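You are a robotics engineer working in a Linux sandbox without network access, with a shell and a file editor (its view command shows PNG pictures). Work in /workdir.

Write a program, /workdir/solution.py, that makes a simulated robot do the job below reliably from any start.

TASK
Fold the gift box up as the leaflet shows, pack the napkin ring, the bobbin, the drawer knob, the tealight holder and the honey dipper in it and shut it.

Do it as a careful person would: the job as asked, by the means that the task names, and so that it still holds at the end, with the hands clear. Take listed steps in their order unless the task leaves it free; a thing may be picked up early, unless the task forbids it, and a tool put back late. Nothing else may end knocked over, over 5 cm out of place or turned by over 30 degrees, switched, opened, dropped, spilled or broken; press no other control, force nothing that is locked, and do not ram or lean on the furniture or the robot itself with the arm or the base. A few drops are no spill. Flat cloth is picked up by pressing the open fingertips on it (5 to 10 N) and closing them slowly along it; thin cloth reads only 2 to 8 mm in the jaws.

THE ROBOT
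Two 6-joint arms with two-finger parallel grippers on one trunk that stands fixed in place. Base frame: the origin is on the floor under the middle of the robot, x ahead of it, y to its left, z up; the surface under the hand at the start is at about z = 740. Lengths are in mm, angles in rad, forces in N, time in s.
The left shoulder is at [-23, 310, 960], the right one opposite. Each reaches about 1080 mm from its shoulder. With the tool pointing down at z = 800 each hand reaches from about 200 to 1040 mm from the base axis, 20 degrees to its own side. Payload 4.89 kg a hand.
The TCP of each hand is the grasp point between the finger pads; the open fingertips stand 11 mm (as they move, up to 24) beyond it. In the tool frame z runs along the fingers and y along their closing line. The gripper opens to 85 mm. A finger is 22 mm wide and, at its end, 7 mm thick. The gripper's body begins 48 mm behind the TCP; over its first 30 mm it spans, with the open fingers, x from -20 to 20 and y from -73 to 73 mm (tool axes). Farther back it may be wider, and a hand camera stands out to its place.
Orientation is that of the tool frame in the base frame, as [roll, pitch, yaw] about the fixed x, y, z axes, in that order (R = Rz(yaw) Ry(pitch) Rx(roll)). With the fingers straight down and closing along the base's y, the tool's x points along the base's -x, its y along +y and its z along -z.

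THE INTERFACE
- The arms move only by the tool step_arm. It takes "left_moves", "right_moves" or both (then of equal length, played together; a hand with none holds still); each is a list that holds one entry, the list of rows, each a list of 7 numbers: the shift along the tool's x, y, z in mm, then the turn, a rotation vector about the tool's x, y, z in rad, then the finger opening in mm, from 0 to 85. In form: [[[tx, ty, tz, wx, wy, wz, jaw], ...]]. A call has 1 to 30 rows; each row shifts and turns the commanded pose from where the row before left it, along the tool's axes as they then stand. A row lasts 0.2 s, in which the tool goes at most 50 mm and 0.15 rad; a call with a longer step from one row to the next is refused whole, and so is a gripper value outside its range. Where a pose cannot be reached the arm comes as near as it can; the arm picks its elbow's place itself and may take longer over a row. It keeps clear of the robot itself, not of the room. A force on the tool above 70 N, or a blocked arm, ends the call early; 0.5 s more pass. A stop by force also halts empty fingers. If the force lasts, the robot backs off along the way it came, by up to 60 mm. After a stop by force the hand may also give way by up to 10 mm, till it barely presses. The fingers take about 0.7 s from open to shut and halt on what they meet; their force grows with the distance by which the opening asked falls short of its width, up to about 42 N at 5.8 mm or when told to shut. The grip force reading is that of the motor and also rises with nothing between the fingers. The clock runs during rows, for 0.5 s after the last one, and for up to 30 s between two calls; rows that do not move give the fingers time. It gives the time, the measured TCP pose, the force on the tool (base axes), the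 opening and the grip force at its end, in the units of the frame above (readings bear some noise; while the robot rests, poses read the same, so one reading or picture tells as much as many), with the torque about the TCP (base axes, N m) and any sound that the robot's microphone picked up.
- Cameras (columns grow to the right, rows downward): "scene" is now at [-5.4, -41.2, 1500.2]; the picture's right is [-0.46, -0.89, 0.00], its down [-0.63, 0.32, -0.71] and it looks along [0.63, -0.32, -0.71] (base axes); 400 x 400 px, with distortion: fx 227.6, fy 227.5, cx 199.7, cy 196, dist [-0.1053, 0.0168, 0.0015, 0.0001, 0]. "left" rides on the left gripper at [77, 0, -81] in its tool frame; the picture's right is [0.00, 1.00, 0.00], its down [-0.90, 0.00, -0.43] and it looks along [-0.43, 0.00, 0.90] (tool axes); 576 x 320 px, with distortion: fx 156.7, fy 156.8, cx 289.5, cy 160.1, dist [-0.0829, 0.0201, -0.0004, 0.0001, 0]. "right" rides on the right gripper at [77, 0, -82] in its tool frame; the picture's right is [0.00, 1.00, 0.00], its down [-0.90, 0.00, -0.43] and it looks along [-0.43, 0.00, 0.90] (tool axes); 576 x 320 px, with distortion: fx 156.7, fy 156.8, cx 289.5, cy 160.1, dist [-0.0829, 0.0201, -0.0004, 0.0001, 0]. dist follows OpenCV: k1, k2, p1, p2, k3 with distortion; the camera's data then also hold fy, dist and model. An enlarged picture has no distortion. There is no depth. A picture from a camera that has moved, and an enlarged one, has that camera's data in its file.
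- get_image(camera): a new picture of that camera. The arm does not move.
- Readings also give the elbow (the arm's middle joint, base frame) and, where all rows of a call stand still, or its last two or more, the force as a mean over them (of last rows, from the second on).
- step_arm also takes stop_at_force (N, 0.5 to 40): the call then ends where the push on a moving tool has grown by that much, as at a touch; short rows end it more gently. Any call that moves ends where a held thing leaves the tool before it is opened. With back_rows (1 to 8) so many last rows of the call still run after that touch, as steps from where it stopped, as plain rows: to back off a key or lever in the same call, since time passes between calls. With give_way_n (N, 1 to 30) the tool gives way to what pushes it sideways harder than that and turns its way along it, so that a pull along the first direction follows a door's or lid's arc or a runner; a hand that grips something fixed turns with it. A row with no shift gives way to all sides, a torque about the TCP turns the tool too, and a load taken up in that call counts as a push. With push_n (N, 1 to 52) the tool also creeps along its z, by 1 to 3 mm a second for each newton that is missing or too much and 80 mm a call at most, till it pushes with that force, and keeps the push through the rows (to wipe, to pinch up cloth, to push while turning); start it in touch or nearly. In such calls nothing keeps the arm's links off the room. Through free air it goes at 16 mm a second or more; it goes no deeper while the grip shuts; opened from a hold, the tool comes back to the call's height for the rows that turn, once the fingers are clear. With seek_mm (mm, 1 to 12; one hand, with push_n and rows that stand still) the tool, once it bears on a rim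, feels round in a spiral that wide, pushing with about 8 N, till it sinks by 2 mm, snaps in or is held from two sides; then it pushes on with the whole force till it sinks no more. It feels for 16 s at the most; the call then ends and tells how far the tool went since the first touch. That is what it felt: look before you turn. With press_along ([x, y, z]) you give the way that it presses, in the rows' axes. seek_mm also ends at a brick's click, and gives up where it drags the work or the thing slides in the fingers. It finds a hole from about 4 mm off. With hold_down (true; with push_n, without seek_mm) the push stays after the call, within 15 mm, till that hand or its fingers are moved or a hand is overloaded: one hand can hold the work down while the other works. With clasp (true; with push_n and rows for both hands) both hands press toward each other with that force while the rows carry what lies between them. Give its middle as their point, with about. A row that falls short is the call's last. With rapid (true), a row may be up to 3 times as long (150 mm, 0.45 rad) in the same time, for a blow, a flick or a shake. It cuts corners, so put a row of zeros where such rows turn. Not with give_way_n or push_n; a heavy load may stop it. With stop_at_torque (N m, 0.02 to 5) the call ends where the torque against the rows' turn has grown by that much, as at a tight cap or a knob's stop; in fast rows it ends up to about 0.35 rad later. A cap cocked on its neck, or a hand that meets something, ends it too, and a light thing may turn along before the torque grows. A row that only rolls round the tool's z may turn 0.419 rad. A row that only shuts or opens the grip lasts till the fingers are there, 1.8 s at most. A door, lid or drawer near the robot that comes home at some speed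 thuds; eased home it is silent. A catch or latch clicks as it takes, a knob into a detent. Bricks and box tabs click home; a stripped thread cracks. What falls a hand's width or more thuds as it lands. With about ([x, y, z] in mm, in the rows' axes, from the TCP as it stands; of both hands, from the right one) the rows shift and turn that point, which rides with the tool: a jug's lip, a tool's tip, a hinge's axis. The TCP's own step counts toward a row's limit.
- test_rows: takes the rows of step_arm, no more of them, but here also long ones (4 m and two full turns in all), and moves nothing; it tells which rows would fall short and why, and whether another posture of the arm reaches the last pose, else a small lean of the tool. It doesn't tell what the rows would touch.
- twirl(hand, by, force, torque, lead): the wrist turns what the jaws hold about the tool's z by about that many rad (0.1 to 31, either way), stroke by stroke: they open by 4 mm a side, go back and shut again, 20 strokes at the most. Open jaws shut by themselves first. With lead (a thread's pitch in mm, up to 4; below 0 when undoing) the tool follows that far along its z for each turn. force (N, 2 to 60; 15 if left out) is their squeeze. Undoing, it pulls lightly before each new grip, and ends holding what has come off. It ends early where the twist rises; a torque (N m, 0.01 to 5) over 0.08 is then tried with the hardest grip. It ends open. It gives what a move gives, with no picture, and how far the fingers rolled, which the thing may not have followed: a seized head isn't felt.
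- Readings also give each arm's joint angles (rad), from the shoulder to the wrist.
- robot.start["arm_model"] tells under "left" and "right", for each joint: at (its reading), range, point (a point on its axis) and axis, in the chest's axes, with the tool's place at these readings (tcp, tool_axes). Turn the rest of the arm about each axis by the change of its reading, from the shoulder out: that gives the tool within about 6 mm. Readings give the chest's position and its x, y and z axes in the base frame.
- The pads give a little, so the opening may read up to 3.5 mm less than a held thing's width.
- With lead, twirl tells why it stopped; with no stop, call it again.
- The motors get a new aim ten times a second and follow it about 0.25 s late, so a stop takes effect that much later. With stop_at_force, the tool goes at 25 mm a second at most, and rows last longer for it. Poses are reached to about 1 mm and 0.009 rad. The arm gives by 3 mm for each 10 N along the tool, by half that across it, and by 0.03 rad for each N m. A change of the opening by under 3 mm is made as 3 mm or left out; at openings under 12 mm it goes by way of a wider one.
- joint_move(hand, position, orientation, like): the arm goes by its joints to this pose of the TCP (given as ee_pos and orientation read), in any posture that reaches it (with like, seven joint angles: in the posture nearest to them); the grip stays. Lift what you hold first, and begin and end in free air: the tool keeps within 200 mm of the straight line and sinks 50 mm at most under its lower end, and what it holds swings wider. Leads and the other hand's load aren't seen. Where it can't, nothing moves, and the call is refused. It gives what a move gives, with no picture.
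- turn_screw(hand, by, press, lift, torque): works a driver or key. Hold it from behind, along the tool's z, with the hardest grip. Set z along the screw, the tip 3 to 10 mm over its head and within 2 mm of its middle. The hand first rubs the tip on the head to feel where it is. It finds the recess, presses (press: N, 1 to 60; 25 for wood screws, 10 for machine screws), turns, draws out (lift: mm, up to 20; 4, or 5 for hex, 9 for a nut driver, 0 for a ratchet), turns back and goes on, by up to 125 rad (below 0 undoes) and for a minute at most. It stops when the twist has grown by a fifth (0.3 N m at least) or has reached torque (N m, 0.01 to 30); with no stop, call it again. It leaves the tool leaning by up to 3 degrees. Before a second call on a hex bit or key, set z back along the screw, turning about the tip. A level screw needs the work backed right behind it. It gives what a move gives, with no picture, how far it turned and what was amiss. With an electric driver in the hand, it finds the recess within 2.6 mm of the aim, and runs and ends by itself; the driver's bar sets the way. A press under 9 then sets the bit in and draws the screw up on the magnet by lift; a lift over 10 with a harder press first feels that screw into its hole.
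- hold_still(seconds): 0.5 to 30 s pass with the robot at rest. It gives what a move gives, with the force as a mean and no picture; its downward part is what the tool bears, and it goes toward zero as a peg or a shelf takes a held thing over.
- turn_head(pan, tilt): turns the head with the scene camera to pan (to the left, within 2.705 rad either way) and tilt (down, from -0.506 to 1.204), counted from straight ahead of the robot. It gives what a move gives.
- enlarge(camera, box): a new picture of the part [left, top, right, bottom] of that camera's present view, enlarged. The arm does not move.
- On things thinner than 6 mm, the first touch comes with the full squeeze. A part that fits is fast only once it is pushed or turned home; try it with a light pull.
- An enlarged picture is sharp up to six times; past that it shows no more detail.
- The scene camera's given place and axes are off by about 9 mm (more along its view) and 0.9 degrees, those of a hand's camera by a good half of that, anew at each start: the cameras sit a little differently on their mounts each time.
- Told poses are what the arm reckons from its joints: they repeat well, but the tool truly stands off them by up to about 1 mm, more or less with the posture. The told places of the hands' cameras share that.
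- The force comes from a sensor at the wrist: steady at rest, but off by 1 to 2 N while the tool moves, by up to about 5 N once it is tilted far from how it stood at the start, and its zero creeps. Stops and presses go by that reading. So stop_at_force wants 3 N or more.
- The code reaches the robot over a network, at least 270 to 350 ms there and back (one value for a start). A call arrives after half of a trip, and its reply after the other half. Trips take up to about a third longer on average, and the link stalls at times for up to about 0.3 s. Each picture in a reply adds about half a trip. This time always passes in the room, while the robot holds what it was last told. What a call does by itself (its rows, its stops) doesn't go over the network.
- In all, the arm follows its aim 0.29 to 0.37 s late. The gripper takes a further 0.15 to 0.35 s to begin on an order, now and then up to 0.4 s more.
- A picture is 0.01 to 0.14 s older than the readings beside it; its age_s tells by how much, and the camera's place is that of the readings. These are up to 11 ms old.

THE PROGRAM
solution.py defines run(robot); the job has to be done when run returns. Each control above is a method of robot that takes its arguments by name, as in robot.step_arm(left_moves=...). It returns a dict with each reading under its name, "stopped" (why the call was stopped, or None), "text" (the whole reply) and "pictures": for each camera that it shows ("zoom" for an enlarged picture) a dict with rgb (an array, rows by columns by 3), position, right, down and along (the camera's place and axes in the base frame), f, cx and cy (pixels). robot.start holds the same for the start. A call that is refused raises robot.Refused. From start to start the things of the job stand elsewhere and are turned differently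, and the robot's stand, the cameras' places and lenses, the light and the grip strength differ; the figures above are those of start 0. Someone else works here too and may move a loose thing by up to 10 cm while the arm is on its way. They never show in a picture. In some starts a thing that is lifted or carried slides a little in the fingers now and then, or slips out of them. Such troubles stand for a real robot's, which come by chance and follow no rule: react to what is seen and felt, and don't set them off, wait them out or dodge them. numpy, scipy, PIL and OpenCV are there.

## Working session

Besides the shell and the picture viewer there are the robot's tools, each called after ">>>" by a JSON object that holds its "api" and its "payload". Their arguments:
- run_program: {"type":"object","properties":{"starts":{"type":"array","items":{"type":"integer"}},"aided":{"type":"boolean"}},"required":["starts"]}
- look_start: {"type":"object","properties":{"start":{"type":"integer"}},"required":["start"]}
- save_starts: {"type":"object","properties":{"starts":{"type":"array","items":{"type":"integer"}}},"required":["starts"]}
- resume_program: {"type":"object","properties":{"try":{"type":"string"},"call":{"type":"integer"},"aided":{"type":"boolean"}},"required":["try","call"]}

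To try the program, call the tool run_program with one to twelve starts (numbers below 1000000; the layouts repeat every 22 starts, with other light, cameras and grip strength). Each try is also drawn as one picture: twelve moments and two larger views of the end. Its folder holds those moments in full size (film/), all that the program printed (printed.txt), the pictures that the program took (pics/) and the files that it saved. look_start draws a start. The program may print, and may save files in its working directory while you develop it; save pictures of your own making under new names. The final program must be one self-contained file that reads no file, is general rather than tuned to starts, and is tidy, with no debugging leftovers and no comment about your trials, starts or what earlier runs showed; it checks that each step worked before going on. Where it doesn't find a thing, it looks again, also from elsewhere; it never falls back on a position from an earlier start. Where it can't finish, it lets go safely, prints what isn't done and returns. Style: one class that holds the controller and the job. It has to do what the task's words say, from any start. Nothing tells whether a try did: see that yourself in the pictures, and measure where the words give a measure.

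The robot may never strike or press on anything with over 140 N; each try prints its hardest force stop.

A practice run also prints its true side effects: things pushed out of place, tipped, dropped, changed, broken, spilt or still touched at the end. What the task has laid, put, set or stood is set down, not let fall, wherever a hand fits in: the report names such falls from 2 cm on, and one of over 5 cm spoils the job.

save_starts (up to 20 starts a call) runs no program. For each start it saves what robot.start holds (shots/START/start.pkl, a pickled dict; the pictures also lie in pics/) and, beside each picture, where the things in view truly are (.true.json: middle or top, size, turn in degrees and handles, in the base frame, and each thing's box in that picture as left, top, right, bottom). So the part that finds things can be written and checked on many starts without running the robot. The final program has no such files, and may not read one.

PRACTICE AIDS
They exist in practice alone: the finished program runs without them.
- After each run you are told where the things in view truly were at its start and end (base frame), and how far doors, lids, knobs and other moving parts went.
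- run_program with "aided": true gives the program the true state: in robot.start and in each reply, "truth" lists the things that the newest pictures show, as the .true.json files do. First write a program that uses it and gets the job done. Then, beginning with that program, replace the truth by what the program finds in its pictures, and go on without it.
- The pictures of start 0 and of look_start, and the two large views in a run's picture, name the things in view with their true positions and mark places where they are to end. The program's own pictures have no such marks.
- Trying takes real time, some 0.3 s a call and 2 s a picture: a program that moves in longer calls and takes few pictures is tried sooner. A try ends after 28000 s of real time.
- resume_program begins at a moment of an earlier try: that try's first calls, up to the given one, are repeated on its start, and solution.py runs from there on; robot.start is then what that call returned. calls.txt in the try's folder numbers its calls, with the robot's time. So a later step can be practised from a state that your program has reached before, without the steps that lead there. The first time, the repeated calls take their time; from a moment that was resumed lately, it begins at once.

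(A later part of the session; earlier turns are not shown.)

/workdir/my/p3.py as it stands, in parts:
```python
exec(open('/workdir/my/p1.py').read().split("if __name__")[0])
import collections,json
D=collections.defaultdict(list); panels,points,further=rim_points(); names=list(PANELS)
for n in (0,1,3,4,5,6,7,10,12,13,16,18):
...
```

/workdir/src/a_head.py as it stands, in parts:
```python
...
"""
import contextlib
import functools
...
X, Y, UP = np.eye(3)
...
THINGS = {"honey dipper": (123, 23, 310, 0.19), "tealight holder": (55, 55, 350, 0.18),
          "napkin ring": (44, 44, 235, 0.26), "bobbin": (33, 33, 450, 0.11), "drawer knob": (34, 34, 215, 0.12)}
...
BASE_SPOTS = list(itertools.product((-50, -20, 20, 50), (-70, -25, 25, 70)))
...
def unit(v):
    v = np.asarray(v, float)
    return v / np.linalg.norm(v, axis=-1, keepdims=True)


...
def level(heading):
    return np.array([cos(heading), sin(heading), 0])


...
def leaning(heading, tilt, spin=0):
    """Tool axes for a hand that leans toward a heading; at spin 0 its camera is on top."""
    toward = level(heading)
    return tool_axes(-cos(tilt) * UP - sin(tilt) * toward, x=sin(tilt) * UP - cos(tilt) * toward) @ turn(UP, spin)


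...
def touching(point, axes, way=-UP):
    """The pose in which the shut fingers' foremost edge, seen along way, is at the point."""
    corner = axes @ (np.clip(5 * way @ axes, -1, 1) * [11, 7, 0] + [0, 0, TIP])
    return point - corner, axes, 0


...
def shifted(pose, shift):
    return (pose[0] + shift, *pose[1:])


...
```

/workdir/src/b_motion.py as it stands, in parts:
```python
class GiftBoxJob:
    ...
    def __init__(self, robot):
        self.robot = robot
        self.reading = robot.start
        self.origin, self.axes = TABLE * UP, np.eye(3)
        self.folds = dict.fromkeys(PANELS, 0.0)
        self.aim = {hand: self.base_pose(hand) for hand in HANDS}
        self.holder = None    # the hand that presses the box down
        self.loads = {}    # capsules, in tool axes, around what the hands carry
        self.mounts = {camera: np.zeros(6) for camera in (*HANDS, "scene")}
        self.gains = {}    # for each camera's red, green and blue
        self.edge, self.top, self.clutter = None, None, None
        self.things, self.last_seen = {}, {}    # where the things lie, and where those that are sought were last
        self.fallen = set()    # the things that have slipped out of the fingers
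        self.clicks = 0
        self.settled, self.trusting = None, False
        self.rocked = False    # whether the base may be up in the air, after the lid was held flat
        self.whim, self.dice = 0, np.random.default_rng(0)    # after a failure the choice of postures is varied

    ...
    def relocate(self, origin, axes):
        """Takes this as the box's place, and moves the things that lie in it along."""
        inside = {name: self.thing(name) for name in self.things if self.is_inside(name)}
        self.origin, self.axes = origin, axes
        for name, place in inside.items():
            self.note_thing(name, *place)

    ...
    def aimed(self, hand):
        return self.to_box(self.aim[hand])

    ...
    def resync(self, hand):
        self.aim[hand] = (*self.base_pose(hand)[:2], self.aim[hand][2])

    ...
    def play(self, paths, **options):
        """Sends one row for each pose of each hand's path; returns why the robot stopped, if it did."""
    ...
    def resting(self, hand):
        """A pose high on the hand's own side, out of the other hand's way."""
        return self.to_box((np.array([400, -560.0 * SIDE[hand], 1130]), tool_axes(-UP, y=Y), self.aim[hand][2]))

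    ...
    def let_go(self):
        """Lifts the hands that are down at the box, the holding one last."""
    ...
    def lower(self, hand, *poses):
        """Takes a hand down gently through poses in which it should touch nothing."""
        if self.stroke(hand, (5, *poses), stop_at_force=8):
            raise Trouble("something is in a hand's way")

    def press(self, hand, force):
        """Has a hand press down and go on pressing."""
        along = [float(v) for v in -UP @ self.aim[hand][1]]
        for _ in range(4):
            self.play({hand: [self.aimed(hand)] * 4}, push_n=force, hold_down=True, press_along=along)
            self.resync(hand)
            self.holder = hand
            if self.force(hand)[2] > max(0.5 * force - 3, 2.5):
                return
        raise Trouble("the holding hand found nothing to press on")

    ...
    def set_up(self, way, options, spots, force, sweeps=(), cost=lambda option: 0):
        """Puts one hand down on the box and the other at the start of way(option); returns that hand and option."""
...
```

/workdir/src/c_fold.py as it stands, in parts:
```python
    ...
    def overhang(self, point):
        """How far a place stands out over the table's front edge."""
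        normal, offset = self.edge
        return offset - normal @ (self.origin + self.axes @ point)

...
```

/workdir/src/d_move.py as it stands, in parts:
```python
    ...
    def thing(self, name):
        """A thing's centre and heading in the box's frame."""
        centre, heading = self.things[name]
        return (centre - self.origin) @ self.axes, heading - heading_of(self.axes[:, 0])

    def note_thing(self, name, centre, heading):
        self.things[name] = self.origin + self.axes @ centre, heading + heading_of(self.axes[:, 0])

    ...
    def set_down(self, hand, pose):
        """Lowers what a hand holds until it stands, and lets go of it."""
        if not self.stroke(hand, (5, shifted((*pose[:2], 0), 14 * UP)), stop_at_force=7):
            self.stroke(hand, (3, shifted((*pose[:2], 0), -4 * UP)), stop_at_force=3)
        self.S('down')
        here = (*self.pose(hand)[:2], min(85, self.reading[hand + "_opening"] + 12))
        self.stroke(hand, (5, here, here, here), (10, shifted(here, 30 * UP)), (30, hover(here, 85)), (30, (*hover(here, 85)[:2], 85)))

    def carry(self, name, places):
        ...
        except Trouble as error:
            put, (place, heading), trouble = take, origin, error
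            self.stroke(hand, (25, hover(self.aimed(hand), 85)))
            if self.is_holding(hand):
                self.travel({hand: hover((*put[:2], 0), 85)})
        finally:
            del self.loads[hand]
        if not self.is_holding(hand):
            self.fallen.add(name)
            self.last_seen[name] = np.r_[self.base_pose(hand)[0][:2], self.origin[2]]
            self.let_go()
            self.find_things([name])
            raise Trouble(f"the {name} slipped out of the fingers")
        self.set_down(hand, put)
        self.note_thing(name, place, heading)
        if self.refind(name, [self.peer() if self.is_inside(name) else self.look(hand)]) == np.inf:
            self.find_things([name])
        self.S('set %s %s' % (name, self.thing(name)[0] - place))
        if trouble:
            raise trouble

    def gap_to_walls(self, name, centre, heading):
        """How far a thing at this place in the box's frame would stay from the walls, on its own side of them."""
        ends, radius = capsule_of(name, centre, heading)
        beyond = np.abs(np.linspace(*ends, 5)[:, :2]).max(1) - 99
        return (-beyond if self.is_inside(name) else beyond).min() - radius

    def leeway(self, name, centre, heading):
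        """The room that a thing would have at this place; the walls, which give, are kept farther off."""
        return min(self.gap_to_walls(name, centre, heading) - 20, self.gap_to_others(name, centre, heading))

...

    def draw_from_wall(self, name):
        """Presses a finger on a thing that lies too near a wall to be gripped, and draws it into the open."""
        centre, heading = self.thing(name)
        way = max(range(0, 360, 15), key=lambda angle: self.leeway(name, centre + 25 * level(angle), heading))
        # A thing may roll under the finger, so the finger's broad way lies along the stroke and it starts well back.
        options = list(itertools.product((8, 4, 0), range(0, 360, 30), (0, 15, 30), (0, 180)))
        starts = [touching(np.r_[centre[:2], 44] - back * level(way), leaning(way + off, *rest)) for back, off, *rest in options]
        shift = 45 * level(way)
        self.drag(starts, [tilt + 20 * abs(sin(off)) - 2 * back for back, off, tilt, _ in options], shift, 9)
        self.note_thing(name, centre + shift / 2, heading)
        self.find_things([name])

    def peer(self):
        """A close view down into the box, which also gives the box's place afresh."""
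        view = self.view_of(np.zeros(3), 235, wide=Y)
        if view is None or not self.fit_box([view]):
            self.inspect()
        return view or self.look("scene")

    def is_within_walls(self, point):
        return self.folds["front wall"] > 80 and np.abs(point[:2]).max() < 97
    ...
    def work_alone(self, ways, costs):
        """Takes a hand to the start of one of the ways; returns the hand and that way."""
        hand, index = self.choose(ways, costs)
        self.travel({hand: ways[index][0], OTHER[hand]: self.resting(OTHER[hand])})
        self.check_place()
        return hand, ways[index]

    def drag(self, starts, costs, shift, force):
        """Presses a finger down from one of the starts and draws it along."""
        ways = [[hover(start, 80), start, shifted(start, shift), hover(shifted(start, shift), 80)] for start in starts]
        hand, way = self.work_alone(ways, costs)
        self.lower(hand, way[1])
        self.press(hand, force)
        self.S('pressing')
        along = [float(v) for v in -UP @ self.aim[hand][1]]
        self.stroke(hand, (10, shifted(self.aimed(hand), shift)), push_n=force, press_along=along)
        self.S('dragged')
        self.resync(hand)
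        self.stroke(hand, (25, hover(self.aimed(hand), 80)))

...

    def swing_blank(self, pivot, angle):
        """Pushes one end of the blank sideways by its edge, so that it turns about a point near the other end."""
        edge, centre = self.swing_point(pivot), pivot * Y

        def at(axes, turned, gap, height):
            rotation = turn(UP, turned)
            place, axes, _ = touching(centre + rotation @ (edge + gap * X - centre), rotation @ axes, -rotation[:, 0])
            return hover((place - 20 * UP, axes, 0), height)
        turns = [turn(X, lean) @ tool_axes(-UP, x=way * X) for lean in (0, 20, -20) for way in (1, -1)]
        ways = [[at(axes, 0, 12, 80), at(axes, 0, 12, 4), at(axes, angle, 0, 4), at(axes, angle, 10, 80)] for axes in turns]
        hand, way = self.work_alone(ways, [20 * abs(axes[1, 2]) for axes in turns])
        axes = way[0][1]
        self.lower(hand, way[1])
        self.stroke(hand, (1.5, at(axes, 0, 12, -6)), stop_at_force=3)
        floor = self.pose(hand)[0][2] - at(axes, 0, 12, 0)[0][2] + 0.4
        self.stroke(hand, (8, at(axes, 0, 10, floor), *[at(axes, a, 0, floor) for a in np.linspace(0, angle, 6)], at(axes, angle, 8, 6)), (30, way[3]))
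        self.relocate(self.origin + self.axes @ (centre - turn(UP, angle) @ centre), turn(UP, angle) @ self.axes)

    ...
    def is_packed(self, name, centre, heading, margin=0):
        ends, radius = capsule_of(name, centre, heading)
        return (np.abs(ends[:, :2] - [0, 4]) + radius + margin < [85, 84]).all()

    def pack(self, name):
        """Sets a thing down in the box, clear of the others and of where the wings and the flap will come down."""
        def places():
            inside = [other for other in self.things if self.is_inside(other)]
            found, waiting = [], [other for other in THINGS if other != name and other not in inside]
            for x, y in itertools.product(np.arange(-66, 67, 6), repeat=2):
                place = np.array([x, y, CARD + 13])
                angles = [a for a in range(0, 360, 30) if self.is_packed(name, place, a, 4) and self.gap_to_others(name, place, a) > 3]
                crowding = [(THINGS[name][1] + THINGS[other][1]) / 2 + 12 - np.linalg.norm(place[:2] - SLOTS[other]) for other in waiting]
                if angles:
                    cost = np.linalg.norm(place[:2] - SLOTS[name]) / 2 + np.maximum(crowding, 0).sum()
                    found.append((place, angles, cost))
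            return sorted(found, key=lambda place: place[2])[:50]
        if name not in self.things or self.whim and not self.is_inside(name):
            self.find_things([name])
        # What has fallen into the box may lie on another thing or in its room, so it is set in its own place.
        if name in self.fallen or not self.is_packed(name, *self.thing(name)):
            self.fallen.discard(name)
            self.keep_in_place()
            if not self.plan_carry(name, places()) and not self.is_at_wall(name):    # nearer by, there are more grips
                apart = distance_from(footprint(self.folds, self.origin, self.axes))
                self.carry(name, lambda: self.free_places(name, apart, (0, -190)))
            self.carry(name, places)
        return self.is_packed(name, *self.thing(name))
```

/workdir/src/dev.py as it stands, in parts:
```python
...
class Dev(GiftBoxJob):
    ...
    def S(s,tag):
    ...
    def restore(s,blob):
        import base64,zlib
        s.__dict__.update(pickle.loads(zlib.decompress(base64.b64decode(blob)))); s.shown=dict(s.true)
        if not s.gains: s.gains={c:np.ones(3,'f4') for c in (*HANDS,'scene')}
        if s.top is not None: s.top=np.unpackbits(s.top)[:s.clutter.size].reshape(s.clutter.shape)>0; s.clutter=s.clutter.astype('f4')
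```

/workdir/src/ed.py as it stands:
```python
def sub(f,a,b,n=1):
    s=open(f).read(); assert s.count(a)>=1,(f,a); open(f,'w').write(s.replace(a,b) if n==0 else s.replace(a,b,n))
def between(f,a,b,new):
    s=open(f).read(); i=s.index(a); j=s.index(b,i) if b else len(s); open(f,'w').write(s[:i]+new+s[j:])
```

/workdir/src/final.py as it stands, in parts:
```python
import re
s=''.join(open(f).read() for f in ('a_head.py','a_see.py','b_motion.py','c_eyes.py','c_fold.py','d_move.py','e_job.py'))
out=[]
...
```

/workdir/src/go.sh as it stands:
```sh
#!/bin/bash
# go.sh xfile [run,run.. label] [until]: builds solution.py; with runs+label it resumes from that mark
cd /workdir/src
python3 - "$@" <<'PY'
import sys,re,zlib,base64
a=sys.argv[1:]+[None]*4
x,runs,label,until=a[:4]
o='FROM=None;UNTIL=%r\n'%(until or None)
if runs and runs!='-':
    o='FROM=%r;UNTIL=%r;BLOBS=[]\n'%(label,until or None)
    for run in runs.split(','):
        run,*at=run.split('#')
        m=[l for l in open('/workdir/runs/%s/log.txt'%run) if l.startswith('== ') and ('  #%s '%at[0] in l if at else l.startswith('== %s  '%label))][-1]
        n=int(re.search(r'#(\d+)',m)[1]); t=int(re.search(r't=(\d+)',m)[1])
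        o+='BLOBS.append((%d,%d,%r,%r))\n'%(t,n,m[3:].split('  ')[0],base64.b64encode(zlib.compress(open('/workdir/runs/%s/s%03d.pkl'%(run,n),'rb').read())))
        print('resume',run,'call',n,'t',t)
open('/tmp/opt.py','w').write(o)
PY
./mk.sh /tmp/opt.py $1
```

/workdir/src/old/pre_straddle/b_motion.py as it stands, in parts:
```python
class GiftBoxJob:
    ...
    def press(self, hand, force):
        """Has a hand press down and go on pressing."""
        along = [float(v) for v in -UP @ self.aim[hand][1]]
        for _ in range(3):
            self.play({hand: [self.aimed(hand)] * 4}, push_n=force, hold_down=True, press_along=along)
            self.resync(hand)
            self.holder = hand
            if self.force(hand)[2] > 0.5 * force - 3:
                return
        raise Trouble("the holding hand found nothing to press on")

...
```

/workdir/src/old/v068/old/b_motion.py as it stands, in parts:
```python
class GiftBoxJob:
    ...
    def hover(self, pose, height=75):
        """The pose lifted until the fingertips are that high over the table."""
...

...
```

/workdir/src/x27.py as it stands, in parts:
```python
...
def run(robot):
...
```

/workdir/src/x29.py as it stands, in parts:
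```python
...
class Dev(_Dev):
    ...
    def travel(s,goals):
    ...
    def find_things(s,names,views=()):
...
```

```bash
cd /workdir/runs; for d in 100_* 101_*; do echo "## $d"; grep -nE "PRINT|^pressing|^dragged|^set |^lifted|^refind|^down|stopped|Error" $d/log.txt | cut -c1-170 | head -30; done
```

```text
## 100_start600010
2:PRINT DRAW honey dipper
6:PRINT Trying again: the box is not where it was.
13:PRINT sought honey dipper [  18.3 -119.2   13. ] true [  19.2 -118.9   11. ] tilt 36
14:PRINT DRAW honey dipper
15:pressing #270 689.5 hold4 d[ 1.2 -0.9] 0.1 
16:dragged  #271 691.4 L [  19.  -160.7   38.1] F [0 0 5] j0 d[ 1.2 -0.9] 0.1 
21:PRINT sought honey dipper [  18.2 -144.2   13. ] true [  19.4 -144.3    9. ] tilt 177
22:PRINT DRAW honey dipper
24:pressing #283 712.6 hold10 d[ 1.1 -1.2] 0.1 
25:dragged  #284 714.5 R [  19.8 -182.1   40.3] F [ 3 -1  7] j0 d[ 1.  -1.2] 0.1 
30:PRINT sought honey dipper [  19.3 -170.5   13. ] true [  19.5 -169.6   11. ] tilt 36
31:refind honey dipper 1.3 [0.5300574425145694] #291 723.9 R [  19.  -170.8  106.9] F [ 0 -1  0] j47 d[ 0.6 -1.4] 0.2 
32:lifted   #294 730.9 R [  19.3 -170.9  109.2] F [ 0 -1  0] j14 d[ 0.6 -1.4] 0.2 
34:down     #300 740.6 R [ 0.4 65.5 29.7] F [ 0 -1  1] j14 d[ 0.6 -1.4] 0.1 
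36:set honey dipper [ 0.1 -2.6 -3. ] #303 746.4 R [ 53.8  -0.1 153. ] F [0 0 0] j85 d[ 1.3 -1.1] 0.1 
37:PRINT The box is folded, packed and shut.
## 101_start600011
2:PRINT DRAW honey dipper
4:pressing #252 718.4 hold14 d[-0.3  0.1] -0.1 
5:dragged  #253 720.5 L [  4.8 -46.   44.1] F [-4 -3 11] j0 d[29.5 28.2] 0.2 
11:PRINT sought honey dipper [-19.5 -71.9  13. ] true [-19.7 -71.6  14. ] tilt 36
12:PRINT DRAW honey dipper
14:pressing #266 740.6 hold12 d[-0.2  0.5] -0.1 
15:dragged  #267 742.6 L [  6.9 -47.8  43.5] F [-3 -3  9] j0 d[30.5 30.1] 0.0 
21:PRINT sought honey dipper [-20.  -70.9  13. ] true [-19.6 -71.4  14. ] tilt 36
22:PRINT DRAW honey dipper
24:pressing #280 762.3 hold14 d[-0.3  0.6] 0.0 
25:dragged  #281 764.5 L [  6.2 -46.3  43.9] F [-3 -2  8] j0 d[29.8 29.1] 0.6 
31:PRINT sought honey dipper [-19.8 -70.6  13. ] true [-19.3 -71.5  14. ] tilt 36
32:PRINT DRAW honey dipper
34:pressing #294 784.2 hold13 d[-0.2  0.5] -0.0 
35:dragged  #295 786.3 L [  5.5 -46.9  44.2] F [-5 -3 11] j0 d[30.3 27.7] -0.0 
41:PRINT sought honey dipper [-19.7 -70.4  13. ] true [-20.  -70.6  14. ] tilt 36
42:PRINT DRAW honey dipper
44:pressing #308 806.9 hold13 d[-0.5  0.7] 0.1 
45:dragged  #309 809.1 L [  6.1 -45.3  44. ] F [-4 -2  9] j0 d[30.2 28.5] -0.1 
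57:PRINT sought honey dipper None true [-19.9 -71.1  14. ] tilt 36
58:PRINT Trying again: not all the things are to be seen.
70:PRINT sought honey dipper None true [-19.7 -72.   14. ] tilt 36
71:PRINT Trying again: not all the things are to be seen.
76:pressing #359 903.1 hold14 d[-0.3  1. ] -0.0 
77:dragged  #360 909.5 L [-193.1 -161.6   26.9] F [ 4  3 10] j0 d[-158.1 -138.6] -5.9 BW=30
85:PRINT sought honey dipper [-19.6 -70.   13. ] true [-19.3 -76.1  14. ] tilt 36
86:PRINT DRAW honey dipper
88:pressing #373 930.1 hold14 d[-0.1 -0.5] -0.0 
89:dragged  #374 932.1 L [  7.  -44.5  39.5] F [0 0 0] j0 d[11.6  2.1] 0.6 
93:PRINT sought honey dipper [-20.3 -65.6  13. ] true [-18.5 -69.2  13. ] tilt 72
```

```bash
cd /workdir/src; PYTHONPATH=. python3 - <<'E'
from ed import *
between('d_move.py','    def draw_from_wall(self, name):','    def peer(self):','''    def draw_from_wall(self, name):
        """Presses a finger on a thing that lies too near a wall to be gripped, and draws it into the open."""
        (centre, heading), (length, width, *_) = self.thing(name), THINGS[name]
        ways = heading + np.arange(90, 450, 180 if length > width else 15)
        way = max(ways, key=lambda way: self.leeway(name, centre + 25 * level(way), heading))
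        # A thing may roll under the finger, so the finger's broad way lies along the stroke and it starts well back.
        back = np.clip(self.gap_to_walls(name, centre, heading) - 8, 0, 8)

        def poses(option):
            start = touching(np.r_[centre[:2], 44] - back * level(way), leaning(way + option[0], *option[1:]))
            return [hover(start, 80), start, shifted(start, 45 * level(way) - 20 * UP)]
        options = list(itertools.product((0, 30, -30), (0, 15), (0, 180)))
        hand, option = self.set_up(poses, options, BASE_SPOTS, 30, cost=lambda option: abs(option[0]) / 4 + option[1] / 3)
        self.stroke(hand, (5, shifted(poses(option)[1], -30 * UP)), stop_at_force=4)
        self.drag(hand, 45 * level(way), 9)
        self.let_go()
        self.note_thing(name, centre + 25 * level(way), heading)
        self.find_things([name])

''')
between('d_move.py','    def drag(self, starts, costs, shift, force):','    def swing_blank(','''    def drag(self, hand, shift, force):
        """Draws a finger along while it presses down, and lifts it."""
        self.S('pressing')
        along = [float(v) for v in -UP @ self.aim[hand][1]]
        self.stroke(hand, (10, shifted(self.aimed(hand), shift)), push_n=force, press_along=along)
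        self.S('dragged')
        self.resync(hand)
        self.stroke(hand, (25, hover(self.aimed(hand), 80)))

    def drag_blank(self, shift):
        """Drags the blank by its base; the finger slides on by about a quarter."""
        shift = shift @ self.axes * min(1, 260 / np.linalg.norm(shift))
        options = itertools.product((0, -60, 60), (0, -50, 50), range(0, 360, 30), (0, 20, 35), (0, 180))
        options = [option for option in options if self.overhang(np.array([*option[:2], 0])) < -15]
        lead, stroke = 0.12 * unit(shift) * min(np.linalg.norm(shift), 100), 1.24 * shift
        starts = [touching(np.array([x, y, 8]) - lead, leaning(*angles)) for x, y, *angles in options]
        ways = [[hover(start, 80), start, shifted(start, stroke), hover(shifted(start, stroke), 80)] for start in starts]
        hand, way = self.work_alone(ways, [tilt / 6 + np.hypot(x, y) / 10 for x, y, _, tilt, _ in options])
        self.lower(hand, way[1])
        self.press(hand, 12)
        self.drag(hand, stroke, 12)
        self.relocate(self.origin + self.axes @ shift, self.axes)

''')
sub('b_motion.py','''        for _ in range(4):
            self.play({hand: [self.aimed(hand)] * 4}, push_n''','''        for _ in range(3):
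            self.play({hand: [self.aimed(hand)] * 4}, push_n''')
sub('b_motion.py','''> max(0.5 * force - 3, 2.5):''','''> 0.5 * force - 3:''')
E
./go.sh "x29.py x27.py" '097_start600010#256,097_start600011#246,097_start600013#240' 'honey dipper' 'honey dipper'
```

```text
resume 097_start600010 call 256 t 658
resume 097_start600011 call 246 t 707
resume 097_start600013 call 240 t 657
```

>>> {"api": "resume_program", "payload": {"try": "097_start600010", "call": 256, "aided": true}}

```text
start 600010: the program ran to its end; ended at 765 s after 46 calls; force stops 0; side effects: none; picture: runs/102_start600010/film.png
truly, at the start (base frame, mm): gift box middle [618.0, -179.0, 741.0], turned 22.0 degrees; napkin ring middle [669.0, -522.0, 751.0], turned -101.0 degrees; gift box inside top [617.0, -178.0, 743.0], turned 22.0 degrees; bobbin middle [820.0, -598.0, 752.0], turned 119.0 degrees; drawer knob middle [853.0, -504.0, 752.0], turned -8.0 degrees; tealight holder middle [693.0, -419.0, 751.0], turned -27.0 degrees; honey dipper middle [586.0, -500.0, 751.0], turned 117.0 degrees; gift box back wall middle [571.0, -63.0, 741.0], turned to -0.0 degrees (shut 90.0, open 0.0); gift box left back ear middle [459.0, -108.0, 741.0], turned to 0.0 degrees (shut 90.0, open 0.0); gift box lid middle [526.0, 49.0, 741.0], turned to 0.0 degrees (shut 90.0, open 0.0); gift box right back ear middle [683.0, -18.0, 741.0], turned to 0.0 degrees (shut 90.0, open 0.0); gift box left lid wing middle [421.0, 11.0, 741.0], turned to 0.0 degrees (shut 90.0, open 0.0); gift box right lid wing middle [627.0, 94.0, 741.0], turned to 0.0 degrees (shut 90.0, open 0.0); gift box left side middle [506.0, -224.0, 741.0], turned to 0.0 degrees (shut 90.0, open 0.0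); gift box right side middle [730.0, -134.0, 741.0], turned to 0.0 degrees (shut 90.0, open 0.0); gift box left front ear middle [553.0, -343.0, 741.0], turned to -0.0 degrees (shut 90.0, open 0.0)
truly, at the end (base frame, mm): gift box middle [574.0, -151.0, 741.0], turned 3.0 degrees; napkin ring middle [669.0, -522.0, 751.0], turned -101.0 degrees; gift box inside top [574.0, -150.0, 743.0], turned 3.0 degrees; bobbin middle [820.0, -598.0, 752.0], turned 119.0 degrees; drawer knob middle [853.0, -504.0, 752.0], turned -8.0 degrees; tealight holder middle [693.0, -419.0, 751.0], turned -27.0 degrees; honey dipper middle [573.0, -84.0, 753.0], turned -175.0 degrees; vane middle [545.0, 483.0, 768.0], turned -90.0 degrees; vane middle [601.0, 483.0, 768.0], turned -90.0 degrees; vane hub middle [570.0, 655.0, 749.0], turned -90.0 degrees; vane middle [657.0, 483.0, 768.0], turned -90.0 degrees
truly, parts that move: gift box back wall turns from 90 (shut) to 0 (open) degrees: -0 at the start, -0 to 35.8 on the way, 35.8 at the end; gift box left back ear turns from 90 (shut) to 0 (open) degrees: 0 at the start, 0 to 84.4 on the way, 84.4 at the end; gift box lid turns from 90 (shut) to 0 (open) degrees: 0 at the start, -0.6 to 0 on the way, -0.6 at the end; gift box right back ear turns from 90 (shut) to 0 (open) degrees: 0 at the start, 0 to 84.4 on the way, 84.4 at the end; gift box left lid wing turns from 90 (shut) to 0 (open) degrees: 0 at the start, 0 to 95.9 on the way, 95.9 at the end; gift box right lid wing turns from 90 (shut) to 0 (open) degrees: 0 at the start, 0 to 96.8 on the way, 96.8 at the end; gift box left side turns from 90 (shut) to 0 (open) degrees: 0 at the start, 0 to 89.1 on the way, 89.1 at the end; gift box right side turns from 90 (shut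) to 0 (open) degrees: 0 at the start, 0 to 89.1 on the way, 89.1 at the end
The box is folded, packed and shut.
```

>>> {"api": "resume_program", "payload": {"try": "097_start600011", "call": 246, "aided": true}}

```text
start 600011: the program ran to its end; ended at 861 s after 43 calls; force stops 0; side effects: honey dipper was dropped, not set down; honey dipper was let fall 7 cm into its place; picture: runs/103_start600011/film.png
truly, at the start (base frame, mm): gift box middle [699.0, 420.0, 742.0], turned 23.0 degrees; napkin ring middle [845.0, 39.0, 751.0], turned -7.0 degrees; gift box inside top [698.0, 421.0, 743.0], turned 23.0 degrees; bobbin middle [939.0, 270.0, 752.0], turned 171.0 degrees; drawer knob middle [973.0, 146.0, 752.0], turned -112.0 degrees; tealight holder middle [1026.0, 200.0, 751.0], turned -174.0 degrees; honey dipper middle [882.0, 130.0, 751.0], turned -31.0 degrees; gift box left back ear middle [539.0, 489.0, 742.0], turned to -0.0 degrees (shut 90.0, open 0.0); gift box left side middle [587.0, 373.0, 742.0], turned to -0.0 degrees (shut 90.0, open 0.0); gift box left lid wing middle [500.0, 608.0, 741.0], turned to 0.0 degrees (shut 90.0, open 0.0); gift box back wall middle [650.0, 536.0, 742.0], turned to -0.1 degrees (shut 90.0, open 0.0); gift box left front ear middle [636.0, 256.0, 742.0], turned to -0.0 degrees (shut 90.0, open 0.0); gift box lid middle [604.0, 647.0, 741.0], turned to 0.1 degrees (shut 90.0, open 0.0); gift box front wall middle [747.0, 304.0, 742.0], turned to -0.0 degrees (shut 90.0, open 0.0); gift box right back ear middle [762.0, 582.0, 742.0], turned to -0.0 degrees (shut 90.0, open 0.0); gift box wall top middle [757.0, 278.0, 742.0], turned to 0.0 degrees (shut 90.0, open 0.0)
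truly, at the end (base frame, mm): gift box middle [634.0, 316.0, 741.0], turned 47.0 degrees; napkin ring middle [845.0, 39.0, 751.0], turned -7.0 degrees; gift box inside top [632.0, 317.0, 743.0], turned 47.0 degrees; bobbin middle [939.0, 270.0, 752.0], turned 171.0 degrees; drawer knob middle [973.0, 146.0, 752.0], turned -112.0 degrees; tealight holder middle [1026.0, 200.0, 751.0], turned -174.0 degrees; honey dipper middle [654.0, 269.0, 752.0], turned 52.0 degrees; gift box lid flap middle [416.0, 520.0, 895.0], turned to 66.6 degrees (shut 90.0, open 0.0); gift box right lid wing middle [538.0, 527.0, 840.0], turned to 97.3 degrees (shut 90.0, open 0.0); gift box lid middle [472.0, 467.0, 822.0], turned to -0.9 degrees (shut 90.0, open 0.0); gift box left lid wing middle [416.0, 397.0, 840.0], turned to 97.7 degrees (shut 90.0, open 0.0); gift box back wall middle [545.0, 399.0, 755.0], turned to 34.6 degrees (shut 90.0, open 0.0); gift box right back ear middle [608.0, 436.0, 766.0], turned to 84.2 degrees (shut 90.0, open 0.0); gift box left back ear middle [512.0, 334.0, 766.0], turned to 84.2 degrees (shut 90.0, open 0.0); vane middle [225.0, 767.0, 768.0], turned -45.0 degrees
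truly, parts that move: gift box left back ear turns from 90 (shut) to 0 (open) degrees: -0 at the start, -0 to 84.2 on the way, 84.2 at the end; gift box left side turns from 90 (shut) to 0 (open) degrees: -0 at the start, -0 to 89.1 on the way, 89.1 at the end; gift box left lid wing turns from 90 (shut) to 0 (open) degrees: 0 at the start, 0 to 97.7 on the way, 97.7 at the end; gift box back wall turns from 90 (shut) to 0 (open) degrees: -0.1 at the start, -0.1 to 34.6 on the way, 34.6 at the end; gift box left front ear turns from 90 (shut) to 0 (open) degrees: -0 at the start, -0 to -0 on the way, -0 at the end; gift box lid turns from 90 (shut) to 0 (open) degrees: 0.1 at the start, -0.9 to 0.1 on the way, -0.9 at the end; gift box front wall turns from 90 (shut) to 0 (open) degrees: -0 at the start, -0 to 89.4 on the way, 89.4 at the end; gift box right back ear turns from 90 (shut) to 0 (open) degrees: -0 at the start, -0 to 84.2 on the way, 84.2 at the end
Trying again: not all the things are to be seen.
The box is folded, packed and shut.
```

```bash
cd /workdir/runs; for d in 102_* 103_*; do echo "## $d"; grep -nE "PRINT|^plan|^pressing|^dragged|^set |^lifted|^refind|^down|stopped|Error" $d/log.txt | cut -c1-170 | head -30; done
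```

```text
## 102_start600010
2:PRINT DRAW honey dipper
3:plan right 0 spot [-20.  70.] az 20 tilt 35 room 24 cpu 3.4
7:pressing #263 680.1 hold30 R [  18.2 -117.4   40. ] F [ 0 -1  1] j0 d[1.1 0.9] -0.1 
8:dragged  #264 682.0 hold30 R [  17.5 -162.4   37. ] F [0 0 0] j0 d[1.3 0.9] -0.1 
13:PRINT sought honey dipper [  17.4 -136.3   13. ] true [  16.2 -136.6    9. ] tilt 144
14:PRINT DRAW honey dipper
15:plan right 0 spot [-20.  70.] az 20 tilt 25 room 24 cpu 3.4
18:pressing #277 716.9 hold31 R [  17.  -128.8   40. ] F [-1  0  3] j0 d[-0.9 -0.4] 0.2 
19:dragged  #278 718.8 hold31 R [  19.9 -174.    40. ] F [ 3 -2  7] j0 d[-0.8 -0.5] 0.1 
25:PRINT sought honey dipper [  17.5 -161.3   13. ] true [  17.4 -160.3   10. ] tilt 72
26:refind honey dipper 1.0 [0.4369374156258836] #286 734.1 R [  17.8 -164.6  111.1] F [ 0 -1  0] j47 d[-1.4 -0.1] 0.1 
27:lifted   #289 741.6 R [  17.8 -164.2  111. ] F [ 0 -1  0] j14 d[-1.4 -0.1] 0.1 
29:down     #295 751.4 R [ 0.5 63.7 33. ] F [ 0 -1  1] j14 d[-1.4 -0.1] 0.2 
31:set honey dipper [ 3.  -5.9 -3. ] #298 757.2 R [ 55.4  -1.9 153.2] F [0 0 0] j85 d[ 1.  -1.1] 0.1 
32:PRINT The box is folded, packed and shut.
## 103_start600011
2:PRINT DRAW honey dipper
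3:plan left 0 spot [20. 25.] az 120 tilt 45 room 16 cpu 2.7
6:pressing #253 733.4 L [-20.5 -77.5  43.6] F [-1  0  2] j0 hold29 d[0.1 0.2] -0.2 
7:dragged  #254 735.5 L [-22.2 -33.1  43.3] F [-1 -1  7] j0 hold30 d[0.1 0.2] -0.2 
9:   ! 762.5 left hand out of reach, approached as far as the arm can: row 3 (row 3: the arm would meet the other arm; short by 40.0 mm and 0.332 rad) stopped in row 4 (l
22:PRINT sought honey dipper None true [-21.6 -48.1  12. ] tilt 177
23:PRINT Trying again: not all the things are to be seen.
29:PRINT sought honey dipper [-21.2 -44.5  13. ] true [-21.  -46.9  12. ] tilt 177
30:PRINT The box is folded, packed and shut.
```

```bash
cd /workdir/runs; sed -n 1,30p 103_start600011/log.txt | cut -c1-330; cd ../my; ls ../runs/103_start600011/v*.pkl | head -20 | xargs -n1 basename | tr '\n' ' '
```

```text
== honey dipper  #246 t=707 cpu=1
PRINT DRAW honey dipper
plan left 0 spot [20. 25.] az 120 tilt 45 room 16 cpu 2.7
   fit [249, 250] ok [(125, 126), (146, 185)] [1.1 1.1 0.2] d[-1.  0.] -0.1 | LBE 92(84) LW 103(98)
held     #252 729.5 L [-20.4 -77.5 104.7] F [0 1 0] j0 hold24 d[-0.2  0.2] -0.2 
pressing #253 733.4 L [-20.5 -77.5  43.6] F [-1  0  2] j0 hold29 d[0.1 0.2] -0.2 
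dragged  #254 735.5 L [-22.2 -33.1  43.3] F [-1 -1  7] j0 hold30 d[0.1 0.2] -0.2 
ADRIFT right [  0.4  -1.9 -19.4] #255 739.7 L [-21.  -32.8  99.3] F [ 0  0 -1] j0 R [18.9 29.8 91.5] F [ 0  1 -1] j0 d[0.1 0.3] -0.1 
   ! 762.5 left hand out of reach, approached as far as the arm can: row 3 (row 3: the arm would meet the other arm; short by 40.0 mm and 0.332 rad) stopped in row 4 (left hand): the arm was blocked (arm near the other arm); the commanded pose is now the measured one
ADRIFT left [ -51.5 -106.  -263.5] #258 782.7 L [-23.5 -18.5 133.1] F [0 0 0] j85 R [ 18.9  29.1 110.9] F [ 0  0 -1] j0 d[0.1 0.3] -0.1 
   ! 782.7 left hand out of reach, approached as far as the arm can: row 1 (row 1: the arm would meet the other arm; short by 56.0 mm and 0.14 rad)
TRAVELOFF right [-0.2  1.4  5.2] #261 811.4 d[0.1 0.3] -0.1 
   fit [262] ok [(334, 366)] [1.7 1.7 0.2] d[-1.4 -1.2] 0.1 BW 34(35)+-3.5 lid -1(-1)+-4.4 | LBE 92(84) LW 103(98)
things [6.5] #265 814.6 d[-1.4 -1.2] 0.1 
things [8.7] #267 817.9 L [ 130.3 -247.8  257. ] F [0 0 0] j85 d[-1.4 -1.1] 0.1 
things [8.7] #269 821.2 d[-1.4 -1.2] 0.1 
things [8.7] #271 824.8 L [ 194.3 -237.4  257.1] F [0 0 0] j85 d[-1.4 -1.1] 0.1 
things [8.7] #273 828.4 L [ -30.  -349.2  256.6] F [0 0 0] j85 d[-1.4 -1.1] 0.1 
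things [8.7] #275 833.9 d[-1.3 -1.2] -0.0 
things [8.7] #277 838.3 d[-1.4 -1.1] 0.0 
things [8.7] #279 843.2 d[-1.4 -1.1] 0.1 
PRINT sought honey dipper None true [-21.6 -48.1  12. ] tilt 177
PRINT Trying again: not all the things are to be seen.
   fit [282] ok [(346, 353)] [1.7 1.7 0.2] d[-0.6  0.2] -0.0 BW 36(35)+-2.7 lid -3(-1)+-3.3 | LBE 92(84) LW 103(98)
== honey dipper  #282 t=850 cpu=75
   fit [284] ok [(217, 220)] [1.5 1.5 0.2] d[-0.7 -0. ] 0.0 | LBE 92(84) LW 103(98)
things [0.3] #286 854.7 d[-0.7 -0. ] 0.0 
   found ('honey ', array([-1.9,  1.6]))
PRINT sought honey dipper [-21.2 -44.5  13. ] true [-21.  -46.9  12. ] tilt 177
PRINT The box is folded, packed and shut.
v249.pkl v250.pkl v262.pkl v263.pkl v265.pkl v267.pkl v269.pkl v271.pkl v273.pkl v275.pkl v277.pkl v279.pkl v282.pkl v284.pkl v286.pkl 
```

```bash
cd /workdir/src; PYTHONPATH=. python3 - <<'E'
from ed import *
sub('a_head.py','import contextlib','import collections\nimport contextlib')
sub('b_motion.py','''        self.fallen = set()    # the things that have slipped out of the fingers
''','''        self.fallen = collections.Counter()    # for a thing that has slipped out, the tries left to set it down anew
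''')
sub('d_move.py','self.fallen.add(name)','self.fallen[name] = 3')
sub('d_move.py','''        self.set_down(hand, put)
''','''        self.set_down(hand, put)
        del self.fallen[name]
''')
sub('d_move.py','''        if name in self.fallen or not self.is_packed(name, *self.thing(name)):
            self.fallen.discard(name)
''','''        if self.fallen[name] > 0 or not self.is_packed(name, *self.thing(name)):
            self.fallen[name] -= 1
''')
sub('d_move.py','''        self.drag(hand, 45 * level(way), 9)
''','''        self.drag(hand, 45 * level(way), 9)
        self.travel({hand: self.resting(hand)})
''')
sub('dev.py','''        if not s.gains:''','''        if isinstance(s.fallen,set): s.fallen=collections.Counter({n:3 for n in s.fallen})
        if not s.gains:''')
E
./go.sh "x29.py x27.py" '097_start600010#256,097_start600011#246,097_start600013#240' 'honey dipper' 'honey dipper'; ls /workdir; ls /workdir/shots | head -50 | tr '\n' ' '
```

```text
resume 097_start600010 call 256 t 658
resume 097_start600011 call 246 t 707
resume 097_start600013 call 240 t 657
__pycache__
log.txt
my
pics
runs
shots
solution.py
src
start0
0 1 10 11 12 13 14 15 16 17 18 19 2 20 21 3 4 5 6 7 8 9 
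```

>>> {"api": "resume_program", "payload": {"try": "097_start600011", "call": 246, "aided": true}}

```text
start 600011: the program ran to its end; ended at 786 s after 31 calls; force stops 0; side effects: none; picture: runs/104_start600011/film.png
truly, at the start (base frame, mm): gift box middle [699.0, 420.0, 742.0], turned 23.0 degrees; napkin ring middle [845.0, 39.0, 751.0], turned -7.0 degrees; gift box inside top [698.0, 421.0, 743.0], turned 23.0 degrees; bobbin middle [939.0, 270.0, 752.0], turned 171.0 degrees; drawer knob middle [973.0, 146.0, 752.0], turned -112.0 degrees; tealight holder middle [1026.0, 200.0, 751.0], turned -174.0 degrees; honey dipper middle [882.0, 130.0, 751.0], turned -31.0 degrees; gift box left back ear middle [539.0, 489.0, 742.0], turned to -0.0 degrees (shut 90.0, open 0.0); gift box left side middle [587.0, 373.0, 742.0], turned to -0.0 degrees (shut 90.0, open 0.0); gift box left lid wing middle [500.0, 608.0, 741.0], turned to 0.0 degrees (shut 90.0, open 0.0); gift box back wall middle [650.0, 536.0, 742.0], turned to -0.1 degrees (shut 90.0, open 0.0); gift box left front ear middle [636.0, 256.0, 742.0], turned to -0.0 degrees (shut 90.0, open 0.0); gift box lid middle [604.0, 647.0, 741.0], turned to 0.1 degrees (shut 90.0, open 0.0); gift box front wall middle [747.0, 304.0, 742.0], turned to -0.0 degrees (shut 90.0, open 0.0); gift box right back ear middle [762.0, 582.0, 742.0], turned to -0.0 degrees (shut 90.0, open 0.0); gift box wall top middle [757.0, 278.0, 742.0], turned to 0.0 degrees (shut 90.0, open 0.0)
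truly, at the end (base frame, mm): gift box middle [634.0, 316.0, 741.0], turned 47.0 degrees; napkin ring middle [845.0, 39.0, 751.0], turned -7.0 degrees; gift box inside top [632.0, 317.0, 743.0], turned 47.0 degrees; bobbin middle [939.0, 270.0, 752.0], turned 171.0 degrees; drawer knob middle [973.0, 146.0, 752.0], turned -112.0 degrees; tealight holder middle [1026.0, 200.0, 751.0], turned -174.0 degrees; honey dipper middle [588.0, 361.0, 752.0], turned 47.0 degrees; gift box lid flap middle [416.0, 520.0, 895.0], turned to 66.6 degrees (shut 90.0, open 0.0); gift box right lid wing middle [538.0, 528.0, 840.0], turned to 97.3 degrees (shut 90.0, open 0.0); gift box lid middle [472.0, 467.0, 822.0], turned to -0.9 degrees (shut 90.0, open 0.0); gift box left lid wing middle [416.0, 397.0, 840.0], turned to 97.7 degrees (shut 90.0, open 0.0); gift box back wall middle [545.0, 399.0, 755.0], turned to 34.5 degrees (shut 90.0, open 0.0); gift box right back ear middle [608.0, 436.0, 766.0], turned to 84.2 degrees (shut 90.0, open 0.0); gift box left back ear middle [512.0, 334.0, 766.0], turned to 84.2 degrees (shut 90.0, open 0.0); vane middle [225.0, 767.0, 768.0], turned -45.0 degrees; vane middle [185.0, 727.0, 768.0], turned -45.0 degrees
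truly, parts that move: gift box left back ear turns from 90 (shut) to 0 (open) degrees: -0 at the start, -0 to 84.2 on the way, 84.2 at the end; gift box left side turns from 90 (shut) to 0 (open) degrees: -0 at the start, -0 to 89.1 on the way, 89.1 at the end; gift box left lid wing turns from 90 (shut) to 0 (open) degrees: 0 at the start, 0 to 97.7 on the way, 97.7 at the end; gift box back wall turns from 90 (shut) to 0 (open) degrees: -0.1 at the start, -0.1 to 34.6 on the way, 34.5 at the end; gift box left front ear turns from 90 (shut) to 0 (open) degrees: -0 at the start, -0 to -0 on the way, -0 at the end; gift box lid turns from 90 (shut) to 0 (open) degrees: 0.1 at the start, -0.9 to 0.1 on the way, -0.9 at the end; gift box front wall turns from 90 (shut) to 0 (open) degrees: -0 at the start, -0 to 89.4 on the way, 89.4 at the end; gift box right back ear turns from 90 (shut) to 0 (open) degrees: -0 at the start, -0 to 84.2 on the way, 84.2 at the end
The box is folded, packed and shut.
```

```bash
cd /workdir/runs; for d in 104_*; do echo "## $d"; grep -nE "PRINT|^plan|^pressing|^dragged|^set |^lifted|^refind|^down|stopped|Error" $d/log.txt | cut -c1-170 | head -30; done
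```

```text
## 104_start600011
2:PRINT DRAW honey dipper
3:plan left 0 spot [20. 25.] az 120 tilt 45 room 16 cpu 3.0
6:pressing #253 733.8 L [-20.3 -77.5  43.6] F [-1  1  2] j0 hold29 d[-0.   0.3] -0.2 
7:dragged  #254 736.0 L [-22.2 -33.5  43.6] F [-2 -1  9] j0 hold29 d[-0.   0.3] -0.2 
13:PRINT sought honey dipper [-21.6 -45.1  13. ] true [-20.8 -47.4  12. ] tilt 177
14:refind honey dipper 0.0 [0.3] #262 756.3 L [-23.5 -42.3 111.9] F [ 0  0 -1] j47 d[-0.5 -0.4] 0.1 
15:lifted   #265 763.8 L [-23.5 -42.3 111. ] F [-1  0 -1] j14 d[-0.5 -0.3] 0.1 
17:down     #271 774.1 L [-1.  68.4 33.3] F [0 0 0] j14 d[-0.5 -0.3] 0.1 
19:set honey dipper [ 4.4 -2.7 -3. ] #274 779.9 L [ 54.1   0.8 153.5] F [0 0 0] j85 d[-0.2  0.1] 0.0 
21:PRINT The box is folded, packed and shut.
```

>>> {"api": "save_starts", "payload": {"starts": [700000,700001,700002,700003,700004,700005,700006,700007,700008,700009,700010,700011,700012,700013,700014,700015,700016,700017,700018,700019]}}

```text
shots/700000: start.pkl, pics/000_scene.true.json, pics/000_right.true.json, pics/000_left.true.json
shots/700001: start.pkl, pics/000_scene.true.json, pics/000_right.true.json, pics/000_left.true.json
shots/700002: start.pkl, pics/000_scene.true.json, pics/000_right.true.json, pics/000_left.true.json
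shots/700003: start.pkl, pics/000_scene.true.json, pics/000_right.true.json, pics/000_left.true.json
shots/700004: start.pkl, pics/000_scene.true.json, pics/000_right.true.json, pics/000_left.true.json
shots/700005: start.pkl, pics/000_scene.true.json, pics/000_right.true.json, pics/000_left.true.json
shots/700006: start.pkl, pics/000_scene.true.json, pics/000_right.true.json, pics/000_left.true.json
shots/700007: start.pkl, pics/000_scene.true.json, pics/000_right.true.json, pics/000_left.true.json
shots/700008: start.pkl, pics/000_scene.true.json, pics/000_right.true.json, pics/000_left.true.json
shots/700009: start.pkl, pics/000_scene.true.json, pics/000_right.true.json, pics/000_left.true.json
shots/700010: start.pkl, pics/000_scene.true.json, pics/000_right.true.json, pics/000_left.true.json
shots/700011: start.pkl, pics/000_scene.true.json, pics/000_right.true.json, pics/000_left.true.json
shots/700012: start.pkl, pics/000_scene.true.json, pics/000_right.true.json, pics/000_left.true.json
shots/700013: start.pkl, pics/000_scene.true.json, pics/000_right.true.json, pics/000_left.true.json
shots/700014: start.pkl, pics/000_scene.true.json, pics/000_right.true.json, pics/000_left.true.json
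shots/700015: start.pkl, pics/000_scene.true.json, pics/000_right.true.json, pics/000_left.true.json
shots/700016: start.pkl, pics/000_scene.true.json, pics/000_right.true.json, pics/000_left.true.json
shots/700017: start.pkl, pics/000_scene.true.json, pics/000_right.true.json, pics/000_left.true.json
shots/700018: start.pkl, pics/000_scene.true.json, pics/000_right.true.json, pics/000_left.true.json
shots/700019: start.pkl, pics/000_scene.true.json, pics/000_right.true.json, pics/000_left.true.json
```

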